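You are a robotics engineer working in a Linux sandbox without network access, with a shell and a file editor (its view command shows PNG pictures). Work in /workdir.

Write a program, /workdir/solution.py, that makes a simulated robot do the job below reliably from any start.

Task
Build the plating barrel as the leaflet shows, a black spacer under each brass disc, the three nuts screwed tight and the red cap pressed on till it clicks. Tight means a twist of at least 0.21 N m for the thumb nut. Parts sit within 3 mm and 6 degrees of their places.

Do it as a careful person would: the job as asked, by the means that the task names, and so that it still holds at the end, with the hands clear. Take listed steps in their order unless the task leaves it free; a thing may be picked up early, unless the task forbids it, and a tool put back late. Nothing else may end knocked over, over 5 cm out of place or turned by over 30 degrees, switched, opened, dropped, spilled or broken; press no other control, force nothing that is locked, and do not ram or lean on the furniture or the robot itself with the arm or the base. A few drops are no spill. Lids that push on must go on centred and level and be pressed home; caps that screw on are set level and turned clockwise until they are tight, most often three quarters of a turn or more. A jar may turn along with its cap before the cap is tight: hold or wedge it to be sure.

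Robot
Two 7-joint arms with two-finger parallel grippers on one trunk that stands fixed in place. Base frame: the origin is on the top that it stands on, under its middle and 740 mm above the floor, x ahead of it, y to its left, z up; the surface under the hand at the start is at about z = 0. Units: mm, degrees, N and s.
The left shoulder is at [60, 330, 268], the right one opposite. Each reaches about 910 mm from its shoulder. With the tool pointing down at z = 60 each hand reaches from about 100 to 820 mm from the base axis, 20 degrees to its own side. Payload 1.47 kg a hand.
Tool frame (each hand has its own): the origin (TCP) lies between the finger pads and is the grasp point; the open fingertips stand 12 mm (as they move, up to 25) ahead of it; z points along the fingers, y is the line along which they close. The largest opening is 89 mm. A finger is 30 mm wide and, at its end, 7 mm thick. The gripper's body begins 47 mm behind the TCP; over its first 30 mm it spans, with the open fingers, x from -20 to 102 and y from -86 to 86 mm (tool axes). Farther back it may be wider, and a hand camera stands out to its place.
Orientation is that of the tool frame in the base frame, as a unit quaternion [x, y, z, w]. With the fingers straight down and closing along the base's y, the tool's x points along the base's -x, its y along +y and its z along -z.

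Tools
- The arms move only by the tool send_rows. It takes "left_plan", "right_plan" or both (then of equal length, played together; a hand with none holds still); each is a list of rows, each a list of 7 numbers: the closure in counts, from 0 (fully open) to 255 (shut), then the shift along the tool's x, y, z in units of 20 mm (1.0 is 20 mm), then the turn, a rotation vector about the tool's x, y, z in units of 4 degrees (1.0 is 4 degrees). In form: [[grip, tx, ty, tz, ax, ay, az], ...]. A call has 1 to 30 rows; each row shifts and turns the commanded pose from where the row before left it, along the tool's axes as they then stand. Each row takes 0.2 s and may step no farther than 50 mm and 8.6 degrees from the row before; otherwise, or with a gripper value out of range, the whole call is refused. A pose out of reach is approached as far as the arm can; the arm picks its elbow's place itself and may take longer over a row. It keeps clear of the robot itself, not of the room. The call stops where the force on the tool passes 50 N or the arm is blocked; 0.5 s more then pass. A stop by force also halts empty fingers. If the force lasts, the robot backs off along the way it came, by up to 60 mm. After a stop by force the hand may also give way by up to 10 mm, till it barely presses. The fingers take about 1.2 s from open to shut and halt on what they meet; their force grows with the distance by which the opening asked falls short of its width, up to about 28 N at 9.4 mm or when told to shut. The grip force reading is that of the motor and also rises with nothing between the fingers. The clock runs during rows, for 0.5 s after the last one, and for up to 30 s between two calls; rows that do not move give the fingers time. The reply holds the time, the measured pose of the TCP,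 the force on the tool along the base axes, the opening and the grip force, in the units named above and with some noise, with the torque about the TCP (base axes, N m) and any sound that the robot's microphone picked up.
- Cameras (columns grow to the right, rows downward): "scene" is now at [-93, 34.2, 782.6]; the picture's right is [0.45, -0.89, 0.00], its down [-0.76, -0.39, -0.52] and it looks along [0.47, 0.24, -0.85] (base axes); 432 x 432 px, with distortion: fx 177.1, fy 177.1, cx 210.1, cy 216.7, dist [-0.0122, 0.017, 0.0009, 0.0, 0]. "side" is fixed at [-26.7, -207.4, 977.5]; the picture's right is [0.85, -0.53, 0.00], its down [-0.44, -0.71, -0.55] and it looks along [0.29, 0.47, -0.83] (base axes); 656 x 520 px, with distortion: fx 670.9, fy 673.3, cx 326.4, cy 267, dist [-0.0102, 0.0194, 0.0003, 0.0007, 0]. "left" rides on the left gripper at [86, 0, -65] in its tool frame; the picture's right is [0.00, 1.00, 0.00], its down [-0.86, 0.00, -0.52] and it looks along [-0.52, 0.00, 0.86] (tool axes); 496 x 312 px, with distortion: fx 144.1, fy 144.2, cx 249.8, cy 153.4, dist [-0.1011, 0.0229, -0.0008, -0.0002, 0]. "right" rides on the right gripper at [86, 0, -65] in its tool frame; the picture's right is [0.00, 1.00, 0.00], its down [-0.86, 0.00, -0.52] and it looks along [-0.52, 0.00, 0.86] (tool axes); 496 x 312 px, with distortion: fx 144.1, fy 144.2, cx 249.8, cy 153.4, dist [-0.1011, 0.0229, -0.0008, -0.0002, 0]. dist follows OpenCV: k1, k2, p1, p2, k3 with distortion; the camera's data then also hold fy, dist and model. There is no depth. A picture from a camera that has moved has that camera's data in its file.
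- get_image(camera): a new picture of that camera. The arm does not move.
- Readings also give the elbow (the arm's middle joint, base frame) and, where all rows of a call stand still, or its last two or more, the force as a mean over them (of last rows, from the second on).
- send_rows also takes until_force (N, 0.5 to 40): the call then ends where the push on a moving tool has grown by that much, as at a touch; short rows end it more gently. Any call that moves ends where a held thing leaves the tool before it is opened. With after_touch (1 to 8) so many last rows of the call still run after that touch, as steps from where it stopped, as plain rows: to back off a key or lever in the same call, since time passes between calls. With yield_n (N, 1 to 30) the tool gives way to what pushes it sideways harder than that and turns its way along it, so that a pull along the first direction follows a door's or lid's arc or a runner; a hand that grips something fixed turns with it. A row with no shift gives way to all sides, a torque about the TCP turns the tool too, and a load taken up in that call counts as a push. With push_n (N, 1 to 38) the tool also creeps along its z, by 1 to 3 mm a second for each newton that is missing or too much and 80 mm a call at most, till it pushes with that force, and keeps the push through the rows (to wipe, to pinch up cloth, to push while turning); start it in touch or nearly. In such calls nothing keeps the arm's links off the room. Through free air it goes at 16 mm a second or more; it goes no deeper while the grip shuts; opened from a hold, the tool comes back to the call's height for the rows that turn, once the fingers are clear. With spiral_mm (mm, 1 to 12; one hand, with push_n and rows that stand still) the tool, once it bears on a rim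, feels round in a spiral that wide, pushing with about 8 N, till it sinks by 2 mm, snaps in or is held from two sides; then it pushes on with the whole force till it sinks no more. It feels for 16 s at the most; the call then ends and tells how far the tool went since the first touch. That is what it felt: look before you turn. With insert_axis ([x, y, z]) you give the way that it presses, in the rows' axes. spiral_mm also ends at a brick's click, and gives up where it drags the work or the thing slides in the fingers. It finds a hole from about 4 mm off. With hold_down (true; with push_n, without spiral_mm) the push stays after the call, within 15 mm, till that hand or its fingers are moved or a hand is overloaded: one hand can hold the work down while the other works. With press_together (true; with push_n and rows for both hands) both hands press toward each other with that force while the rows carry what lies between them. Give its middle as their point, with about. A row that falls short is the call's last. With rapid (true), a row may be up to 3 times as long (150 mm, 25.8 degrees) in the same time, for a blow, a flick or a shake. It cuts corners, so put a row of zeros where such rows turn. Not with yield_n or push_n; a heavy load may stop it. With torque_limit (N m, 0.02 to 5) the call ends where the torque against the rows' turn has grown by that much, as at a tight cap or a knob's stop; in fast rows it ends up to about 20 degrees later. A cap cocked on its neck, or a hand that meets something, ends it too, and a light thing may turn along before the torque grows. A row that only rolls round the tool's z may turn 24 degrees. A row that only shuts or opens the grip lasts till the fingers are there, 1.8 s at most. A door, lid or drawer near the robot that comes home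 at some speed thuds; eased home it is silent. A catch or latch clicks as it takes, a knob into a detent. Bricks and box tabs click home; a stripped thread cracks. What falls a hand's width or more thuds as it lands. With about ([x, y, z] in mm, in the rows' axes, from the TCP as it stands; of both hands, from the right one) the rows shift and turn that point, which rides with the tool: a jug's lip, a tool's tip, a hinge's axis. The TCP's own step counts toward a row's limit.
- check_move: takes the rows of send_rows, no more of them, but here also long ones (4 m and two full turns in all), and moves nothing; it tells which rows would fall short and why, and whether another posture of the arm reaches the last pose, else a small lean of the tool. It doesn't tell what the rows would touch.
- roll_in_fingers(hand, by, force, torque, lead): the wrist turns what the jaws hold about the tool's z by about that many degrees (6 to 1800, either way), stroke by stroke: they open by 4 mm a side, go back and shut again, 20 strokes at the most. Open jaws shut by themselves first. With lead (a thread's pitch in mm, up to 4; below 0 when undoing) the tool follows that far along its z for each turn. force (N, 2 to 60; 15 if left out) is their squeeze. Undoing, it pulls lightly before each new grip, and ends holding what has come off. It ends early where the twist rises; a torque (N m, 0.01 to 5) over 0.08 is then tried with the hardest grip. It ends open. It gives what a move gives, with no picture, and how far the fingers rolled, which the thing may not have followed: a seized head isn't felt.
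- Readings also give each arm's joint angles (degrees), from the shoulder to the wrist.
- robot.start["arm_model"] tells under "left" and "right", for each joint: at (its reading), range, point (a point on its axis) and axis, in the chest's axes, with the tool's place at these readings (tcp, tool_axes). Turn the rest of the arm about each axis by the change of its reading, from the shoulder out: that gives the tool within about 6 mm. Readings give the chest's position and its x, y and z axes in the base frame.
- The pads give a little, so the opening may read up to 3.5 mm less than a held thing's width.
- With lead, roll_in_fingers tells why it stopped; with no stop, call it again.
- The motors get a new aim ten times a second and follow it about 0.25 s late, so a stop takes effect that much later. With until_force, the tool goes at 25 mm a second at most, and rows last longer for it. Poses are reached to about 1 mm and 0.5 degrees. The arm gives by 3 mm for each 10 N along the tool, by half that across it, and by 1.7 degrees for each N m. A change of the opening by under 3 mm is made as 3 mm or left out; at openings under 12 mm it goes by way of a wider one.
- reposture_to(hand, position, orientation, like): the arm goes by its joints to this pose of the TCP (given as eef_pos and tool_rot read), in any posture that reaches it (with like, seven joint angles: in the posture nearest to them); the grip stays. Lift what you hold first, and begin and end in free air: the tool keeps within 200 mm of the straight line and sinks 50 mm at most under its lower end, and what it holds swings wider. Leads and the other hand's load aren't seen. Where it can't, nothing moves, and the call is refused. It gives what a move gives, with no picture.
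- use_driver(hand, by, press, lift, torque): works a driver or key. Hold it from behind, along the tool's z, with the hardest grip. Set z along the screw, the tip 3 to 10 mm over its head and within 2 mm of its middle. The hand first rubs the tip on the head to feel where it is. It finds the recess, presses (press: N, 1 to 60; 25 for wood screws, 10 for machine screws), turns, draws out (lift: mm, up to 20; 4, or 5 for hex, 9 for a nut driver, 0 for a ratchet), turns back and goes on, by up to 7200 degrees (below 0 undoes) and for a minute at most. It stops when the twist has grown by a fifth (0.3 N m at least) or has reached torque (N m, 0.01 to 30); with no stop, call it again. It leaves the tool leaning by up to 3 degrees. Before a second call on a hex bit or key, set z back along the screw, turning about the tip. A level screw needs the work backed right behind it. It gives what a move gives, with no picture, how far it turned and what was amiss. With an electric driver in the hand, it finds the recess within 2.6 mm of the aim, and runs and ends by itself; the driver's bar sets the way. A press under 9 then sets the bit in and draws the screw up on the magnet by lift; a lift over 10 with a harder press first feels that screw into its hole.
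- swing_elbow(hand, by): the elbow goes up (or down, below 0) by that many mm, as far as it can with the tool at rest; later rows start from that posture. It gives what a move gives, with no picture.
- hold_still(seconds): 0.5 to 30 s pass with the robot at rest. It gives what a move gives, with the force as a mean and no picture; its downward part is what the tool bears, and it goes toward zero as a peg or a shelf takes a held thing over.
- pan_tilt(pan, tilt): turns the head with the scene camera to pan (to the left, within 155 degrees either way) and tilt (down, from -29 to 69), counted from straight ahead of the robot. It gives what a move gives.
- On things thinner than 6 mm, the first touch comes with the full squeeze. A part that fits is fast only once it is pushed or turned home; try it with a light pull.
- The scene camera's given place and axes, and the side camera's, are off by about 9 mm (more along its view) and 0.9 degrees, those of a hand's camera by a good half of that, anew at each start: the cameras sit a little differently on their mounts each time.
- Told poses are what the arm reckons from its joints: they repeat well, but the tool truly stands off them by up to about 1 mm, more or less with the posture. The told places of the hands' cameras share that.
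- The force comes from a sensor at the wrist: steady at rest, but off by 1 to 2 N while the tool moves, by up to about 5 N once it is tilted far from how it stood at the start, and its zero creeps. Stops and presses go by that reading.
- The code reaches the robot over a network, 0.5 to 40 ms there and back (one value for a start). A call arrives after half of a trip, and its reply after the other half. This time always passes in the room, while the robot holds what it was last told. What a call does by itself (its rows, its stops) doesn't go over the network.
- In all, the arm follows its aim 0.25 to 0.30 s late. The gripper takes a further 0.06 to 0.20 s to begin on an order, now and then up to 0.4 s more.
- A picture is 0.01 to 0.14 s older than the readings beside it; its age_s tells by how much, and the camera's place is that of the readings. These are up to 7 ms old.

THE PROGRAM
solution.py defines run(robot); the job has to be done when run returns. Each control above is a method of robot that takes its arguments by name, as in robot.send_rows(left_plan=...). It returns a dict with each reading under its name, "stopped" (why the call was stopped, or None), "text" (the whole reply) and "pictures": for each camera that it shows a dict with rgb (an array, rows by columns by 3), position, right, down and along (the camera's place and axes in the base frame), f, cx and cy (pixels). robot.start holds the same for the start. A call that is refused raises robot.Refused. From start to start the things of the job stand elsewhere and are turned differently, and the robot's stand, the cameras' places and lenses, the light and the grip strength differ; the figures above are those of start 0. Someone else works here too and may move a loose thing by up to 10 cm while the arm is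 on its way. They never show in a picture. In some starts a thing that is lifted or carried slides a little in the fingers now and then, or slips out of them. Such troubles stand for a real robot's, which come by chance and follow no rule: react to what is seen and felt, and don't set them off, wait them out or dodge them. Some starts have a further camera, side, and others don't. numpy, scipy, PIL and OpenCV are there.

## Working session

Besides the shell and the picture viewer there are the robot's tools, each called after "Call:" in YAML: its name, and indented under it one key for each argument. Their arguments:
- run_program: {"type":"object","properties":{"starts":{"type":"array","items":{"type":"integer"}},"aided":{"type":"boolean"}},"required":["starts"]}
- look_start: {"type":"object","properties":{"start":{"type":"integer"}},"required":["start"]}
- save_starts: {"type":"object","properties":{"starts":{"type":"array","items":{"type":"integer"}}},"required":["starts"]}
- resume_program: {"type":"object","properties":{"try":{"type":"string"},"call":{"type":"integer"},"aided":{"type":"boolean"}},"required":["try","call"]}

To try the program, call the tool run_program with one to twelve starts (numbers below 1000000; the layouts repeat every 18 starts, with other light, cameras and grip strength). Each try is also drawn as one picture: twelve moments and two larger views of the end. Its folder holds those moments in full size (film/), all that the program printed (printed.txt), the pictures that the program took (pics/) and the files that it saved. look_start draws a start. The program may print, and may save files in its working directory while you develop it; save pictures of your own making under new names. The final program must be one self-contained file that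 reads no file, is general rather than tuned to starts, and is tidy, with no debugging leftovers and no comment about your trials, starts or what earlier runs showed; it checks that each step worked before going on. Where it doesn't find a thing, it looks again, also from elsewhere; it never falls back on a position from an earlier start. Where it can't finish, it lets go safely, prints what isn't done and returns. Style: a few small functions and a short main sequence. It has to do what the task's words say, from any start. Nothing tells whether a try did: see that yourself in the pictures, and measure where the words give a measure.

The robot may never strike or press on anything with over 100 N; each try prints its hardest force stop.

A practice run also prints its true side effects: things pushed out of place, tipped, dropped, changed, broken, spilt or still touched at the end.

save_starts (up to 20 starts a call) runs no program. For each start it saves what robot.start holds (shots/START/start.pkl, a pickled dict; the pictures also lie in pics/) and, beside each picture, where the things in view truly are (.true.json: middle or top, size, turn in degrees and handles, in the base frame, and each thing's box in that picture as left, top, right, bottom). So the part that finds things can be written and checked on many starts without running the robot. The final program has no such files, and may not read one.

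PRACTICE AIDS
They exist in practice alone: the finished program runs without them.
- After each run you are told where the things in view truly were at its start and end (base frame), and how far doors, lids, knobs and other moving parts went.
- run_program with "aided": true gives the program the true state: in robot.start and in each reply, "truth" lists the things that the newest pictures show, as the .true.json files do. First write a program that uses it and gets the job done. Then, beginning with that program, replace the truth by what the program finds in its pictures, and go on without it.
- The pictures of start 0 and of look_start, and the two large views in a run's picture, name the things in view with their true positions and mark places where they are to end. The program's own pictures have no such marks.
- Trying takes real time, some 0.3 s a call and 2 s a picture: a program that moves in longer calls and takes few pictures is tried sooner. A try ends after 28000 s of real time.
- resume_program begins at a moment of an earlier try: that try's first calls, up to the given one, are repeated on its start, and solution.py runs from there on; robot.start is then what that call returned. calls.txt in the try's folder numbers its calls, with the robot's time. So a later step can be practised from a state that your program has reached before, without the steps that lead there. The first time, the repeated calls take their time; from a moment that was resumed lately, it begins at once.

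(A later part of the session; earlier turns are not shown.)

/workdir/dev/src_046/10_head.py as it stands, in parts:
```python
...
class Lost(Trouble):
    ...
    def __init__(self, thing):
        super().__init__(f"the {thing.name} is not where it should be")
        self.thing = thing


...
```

View /workdir/view/a.png

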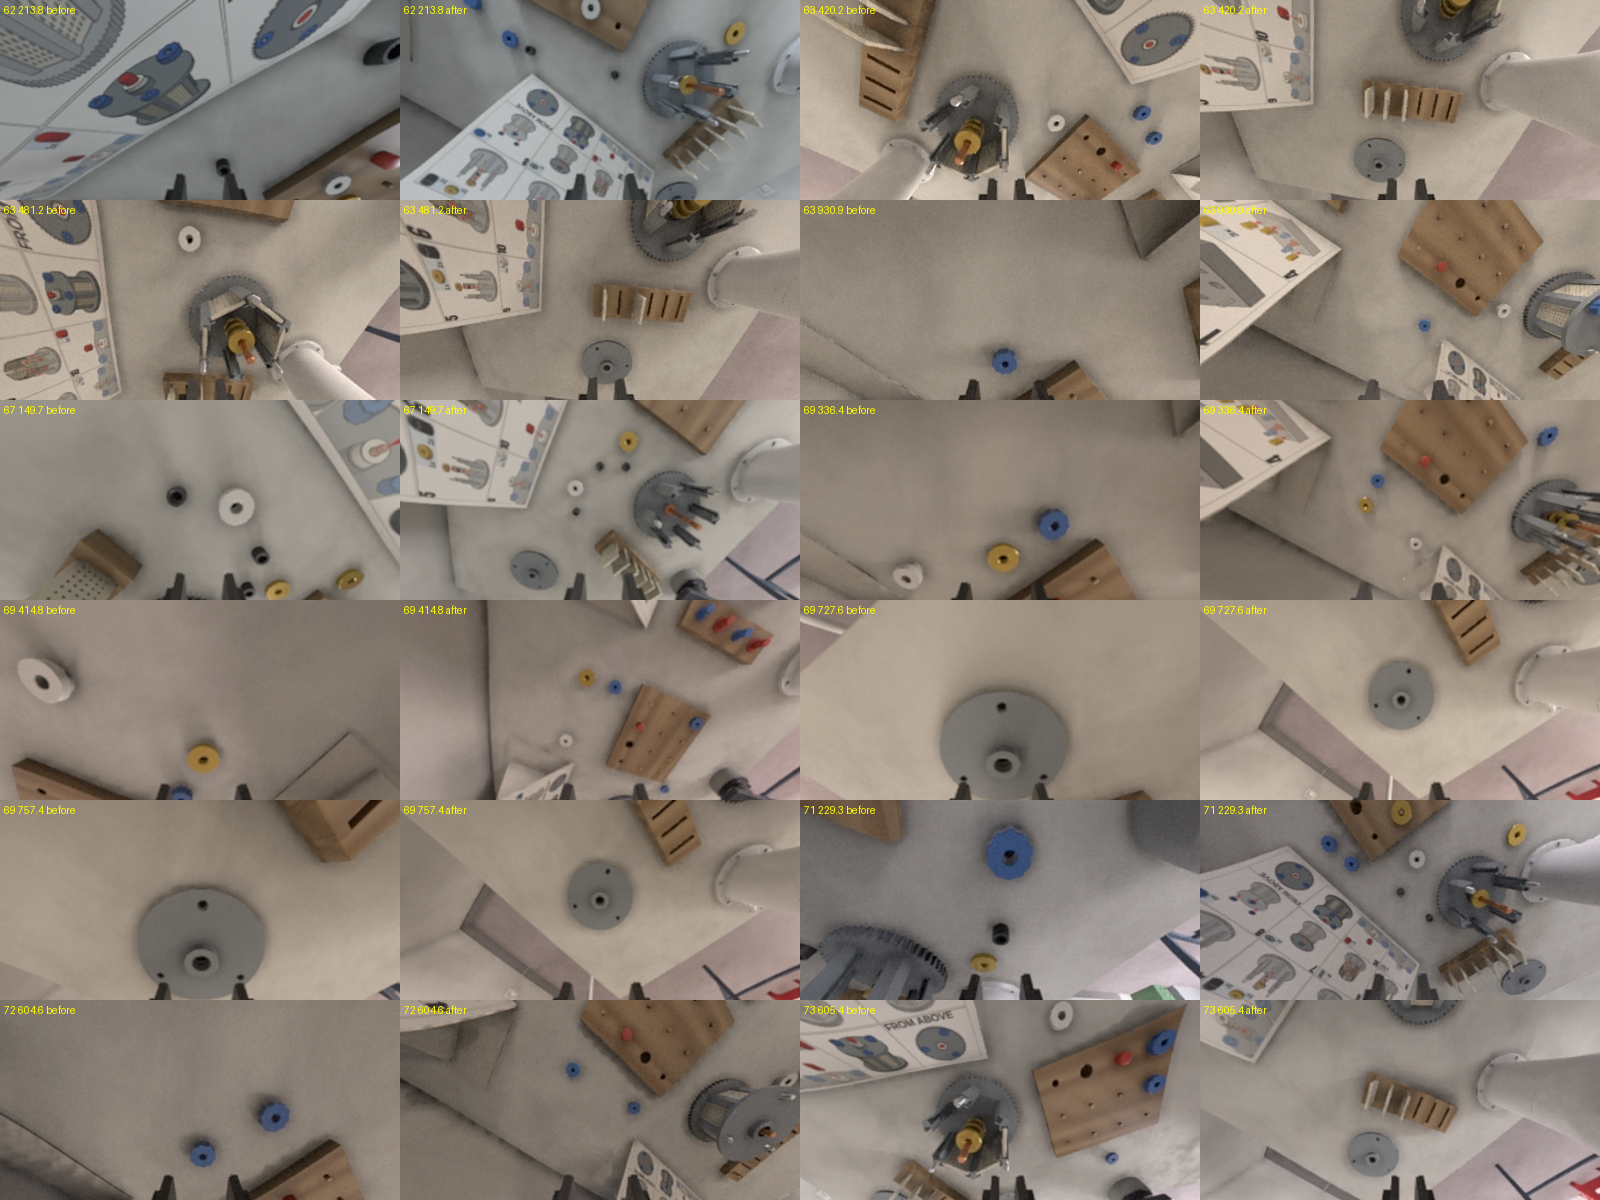

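```bash
cd /workdir && for f in runs/04[0157]*/log.txt; do grep -H "TROUBLE.*'pick', '__init__'" $f; done | sed 's/is not where it should be//' | while read l; do r=$(echo $l | cut -d/ -f2); n=$(echo $l | grep -o '#[0-9]*' | head -1 | tr -d '#'); echo "$l" | cut -c1-70; awk -v n=$n '{k=substr($2,2)+0; if (k>=n-3 && k<=n) print "    ",$0}' runs/$r/moves.txt | sed 's/  */ /g; s/T \[[^]]*\]//' | cut -c1-150; done | head -60
```

```text
runs/040_start20/log.txt: 175.8 #108 TROUBLE the disc  ['fetch', 'g', 
 171.5 #105 send l [146.3 59.2 26.1] F [0.4 0. 0.1]  op 50.8 0.1 {'until_force': 6} 
 173.1 #106 send l [146.6 58.3 25.9] F [ 0.5 -0.1 0.3]  op 0.0 22.7 
 174.6 #107 send l [146.6 58.3 25.8] F [0.4 0. 0.2]  op 50.4 0.1 
 175.8 #108 send l [146.5 59.1 56.5] F [ 0.4 0.3 -0.2]  op 50.4 0.0 
runs/040_start22/log.txt: 281.1 #208 TROUBLE the rod  ['fetch', 'g', '
 277.2 #205 send l [ 383.3 -150.1 137.8] F [0.1 0.4 1.1]  op 24.0 0.0 {'until_force': 6} 
 278.5 #206 send l [ 383.3 -150.1 137.8] F [0.1 0.3 1. ]  op 0.0 21.3 
 279.9 #207 send l [ 383.3 -150.2 137.8] F [ 0. -0.1 1.1]  op 24.0 0.0 
 281.1 #208 send l [ 383.1 -150.2 167.9] F [0.3 0. 0.8]  op 24.0 0.1 
runs/040_start25/log.txt: 174.8 #108 TROUBLE the disc  ['fetch', 'g', 
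 170.6 #105 send l [413.4 -17.1 25.2] F [0.1 0.1 0.1]  op 50.1 0.0 {'until_force': 6} 
 172.1 #106 send l [414.5 -16.7 25.4] F [ 0.3 0.1 -0.1]  op 0.0 21.9 
 173.7 #107 send l [414.4 -16.6 26.3] F [ 0.2 0.2 -0.1]  op 50.1 0.1 
 174.8 #108 send l [413.5 -16.7 55.8] F [0.1 0.2 0. ]  op 50.1 0.2 
runs/041_start0/log.txt: 333.8 #215 TROUBLE the spacer  ['run', 'g', '
 329.8 #212 send l [432.1 322. 27.8] F [ 0.1 -0.2 0.3]  op 32.5 0.0 {'until_force': 6} 
 331.1 #213 send l [431.7 321.9 27.5] F [ 0. -0.2 0.3]  op 0.0 20.0 
 332.5 #214 send l [431.7 321.9 27.4] F [-0.1 -0.3 0.3]  op 32.0 0.0 
 333.8 #215 send l [431.3 322. 57.8] F [ 0. -0.1 0.6]  op 32.0 0.2 
runs/041_start1/log.txt: 309.7 #201 TROUBLE the spacer  ['run', 'g', '
 306.8 #199 send l [182.8 284.9 60.6] F [-0.6 -1.1 1.2]  op 32.7 0.0 
 308.5 #200 send l [184.3 283.3 44.8] F [ 0. -1.4 2.9]  op 32.7 0.1 {'until_force': 6} FORCE
 309.7 #201 send l [183.2 284.2 74.8] F [-0.4 -1.2 1.6]  op 32.7 0.0 
runs/041_start6/log.txt: 346.9 #228 TROUBLE the disc  ['run', 'g', 'pi
 342.6 #225 send l [381.6 15.7 26. ] F [0.2 0.1 0.2]  op 50.7 0.0 {'until_force': 6} 
 344.2 #226 send l [381.5 15.8 25.7] F [0.3 0. 0.5]  op 0.0 21.8 
 345.8 #227 send l [381.5 15.8 25.6] F [0.1 0.1 0.4]  op 50.1 0.1 
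 346.9 #228 send l [381.1 16. 56.3] F [0.4 0.1 0.6]  op 50.1 0.1 
runs/041_start9/log.txt: 271.2 #202 TROUBLE the rod  ['fetch', 'g', 'p
 267.4 #199 send l [356. 36.9 138. ] F [-0.1 -0.1 0.2]  op 24.0 0.1 {'until_force': 6} 
 268.5 #200 send l [356.1 36.9 138. ] F [-0.1 -0.1 0.3]  op 0.0 21.0 
 269.9 #201 send l [356. 36.9 138. ] F [ 0. -0.1 0.3]  op 24.0 0.0 
 271.2 #202 send l [356. 36.8 167.8] F [-0.1 -0.2 0.2]  op 24.0 0.0 
runs/045_start40/log.txt: 146.7 #89 TROUBLE the spacer  ['fetch', 'g',
 142.7 #86 send l [130.5 39. 26.9] F [-0.1 -0.1 0.2]  op 31.9 0.0 {'until_force': 6} 
 144.1 #87 send l [130.5 39. 26.9] F [-0.1 0.1 0.2]  op 0.0 21.9 
 145.4 #88 send l [130.5 39.1 26.9] F [-0.2 0. 0.1]  op 31.9 0.0 
 146.7 #89 send l [130.4 39. 57.2] F [-0.1 0. 0. ]  op 31.9 0.1 
runs/045_start44/log.txt: 320.7 #210 TROUBLE the disc  ['fetch', 'g', 
 317.9 #207 send l [144. 157.2 79.1] F [ 0. -0.1 0.2]  op 50.8 0.0 {'until_force': 6} left hand out of reach, approached as far as the arm can: row 1 
 318.7 #208 send l [144. 157.2 79.1] F [-0.1 0. 0.2]  op 50.8 0.1 {'until_force': 6} left hand out of reach, approached as far as the arm can: row 1 (
 319.5 #209 send l [144. 157.2 79.1] F [0. 0. 0.2]  op 50.8 0.1 {'until_force': 6} left hand out of reach, approached as far as the arm can: row 1 (ro
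 320.7 #210 send l [143.7 158.2 109.4] F [-0.1 0.1 0.1]  op 50.8 0.0 
runs/045_start44/log.txt: 406.6 #273 TROUBLE the disc  ['fetch', 'g', 
 403.6 #270 send l [140.7 157.3 81.1] F [0. 0.2 0.3]  op 50.8 0.1 {'until_force': 6} left hand out of reach, approached as far as the arm can: row 1 (
 404.4 #271 send l [140.7 157.3 81.1] F [-0.1 0.1 0.1]  op 50.8 0.1 {'until_force': 6} left hand out of reach, approached as far as the arm can: row 1
 405.2 #272 send l [140.7 157.3 81.1] F [-0.1 0.1 0.2]  op 50.8 0.0 {'until_force': 6} left hand out of reach, approached as far as the arm can: row 1
 406.6 #273 send l [141.1 157.2 111.2] F [-0.2 -0.2 0. ]  op 50.8 0.2 
runs/045_start46/log.txt: 151.3 #87 TROUBLE the spacer  ['fetch', 'g',
 147.1 #84 send l [471.1 -36.9 28. ] F [ 0. -0.1 -0.2]  op 32.0 0.0 {'until_force': 6} 
 148.4 #85 send l [471. -36.8 27.8] F [ 0. 0. -0.2]  op 0.0 19.5 
 149.8 #86 send l [470.9 -36.8 27.8] F [ 0.1 0. -0.2]  op 32.0 0.2 
 151.3 #87 send l [471.2 -37.1 57.3] F [-0.1 -0.3 -0.1]  op 32.0 0.0 
runs/045_start47/log.txt: 184.9 #112 TROUBLE the disc  ['fetch', 'g', 
 180.6 #109 send l [350.2 -50.4 26.2] F [0.2 0. 0.3]  op 49.5 0.1 {'until_force': 6} 
 182.1 #110 send l [350.1 -50.3 26.1] F [ 0.1 -0.4 0.3]  op 0.0 17.5 
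 183.7 #111 send l [350.2 -50.3 26.1] F [ 0. -0.3 0.4]  op 50.2 0.0 
 184.9 #112 send l [350.1 -50.8 56.4] F [ 0.1 -0.2 0.2]  op 50.2 0.1 
runs/047_start13/log.txt: 231.5 #154 TROUBLE the spacer  ['fetch', 'g'
```

```bash
cd /workdir && cmp solution.py runs/048_start73/solution.py && echo identical; grep -nE "open\(|pickle|DEV|truth|workdir|sleep|[Ss]tart [0-9]" solution.py; grep -nE "^(import|from) |print\(" solution.py; python3 -m py_compile solution.py && echo compiles
```

```text
identical
5:from collections import namedtuple
6:from contextlib import suppress
7:from itertools import chain, cycle, islice, product
9:import cv2
10:import numpy as np
11:from scipy.optimize import least_squares
12:from scipy.spatial.transform import Rotation
1564:            print(f"Trouble: {trouble}.")
1595:        print("The plating barrel is built.")
1597:        print(f"Stopped because {reason}. Not done: {', '.join(step[0] for step in steps)}.")
compiles
```

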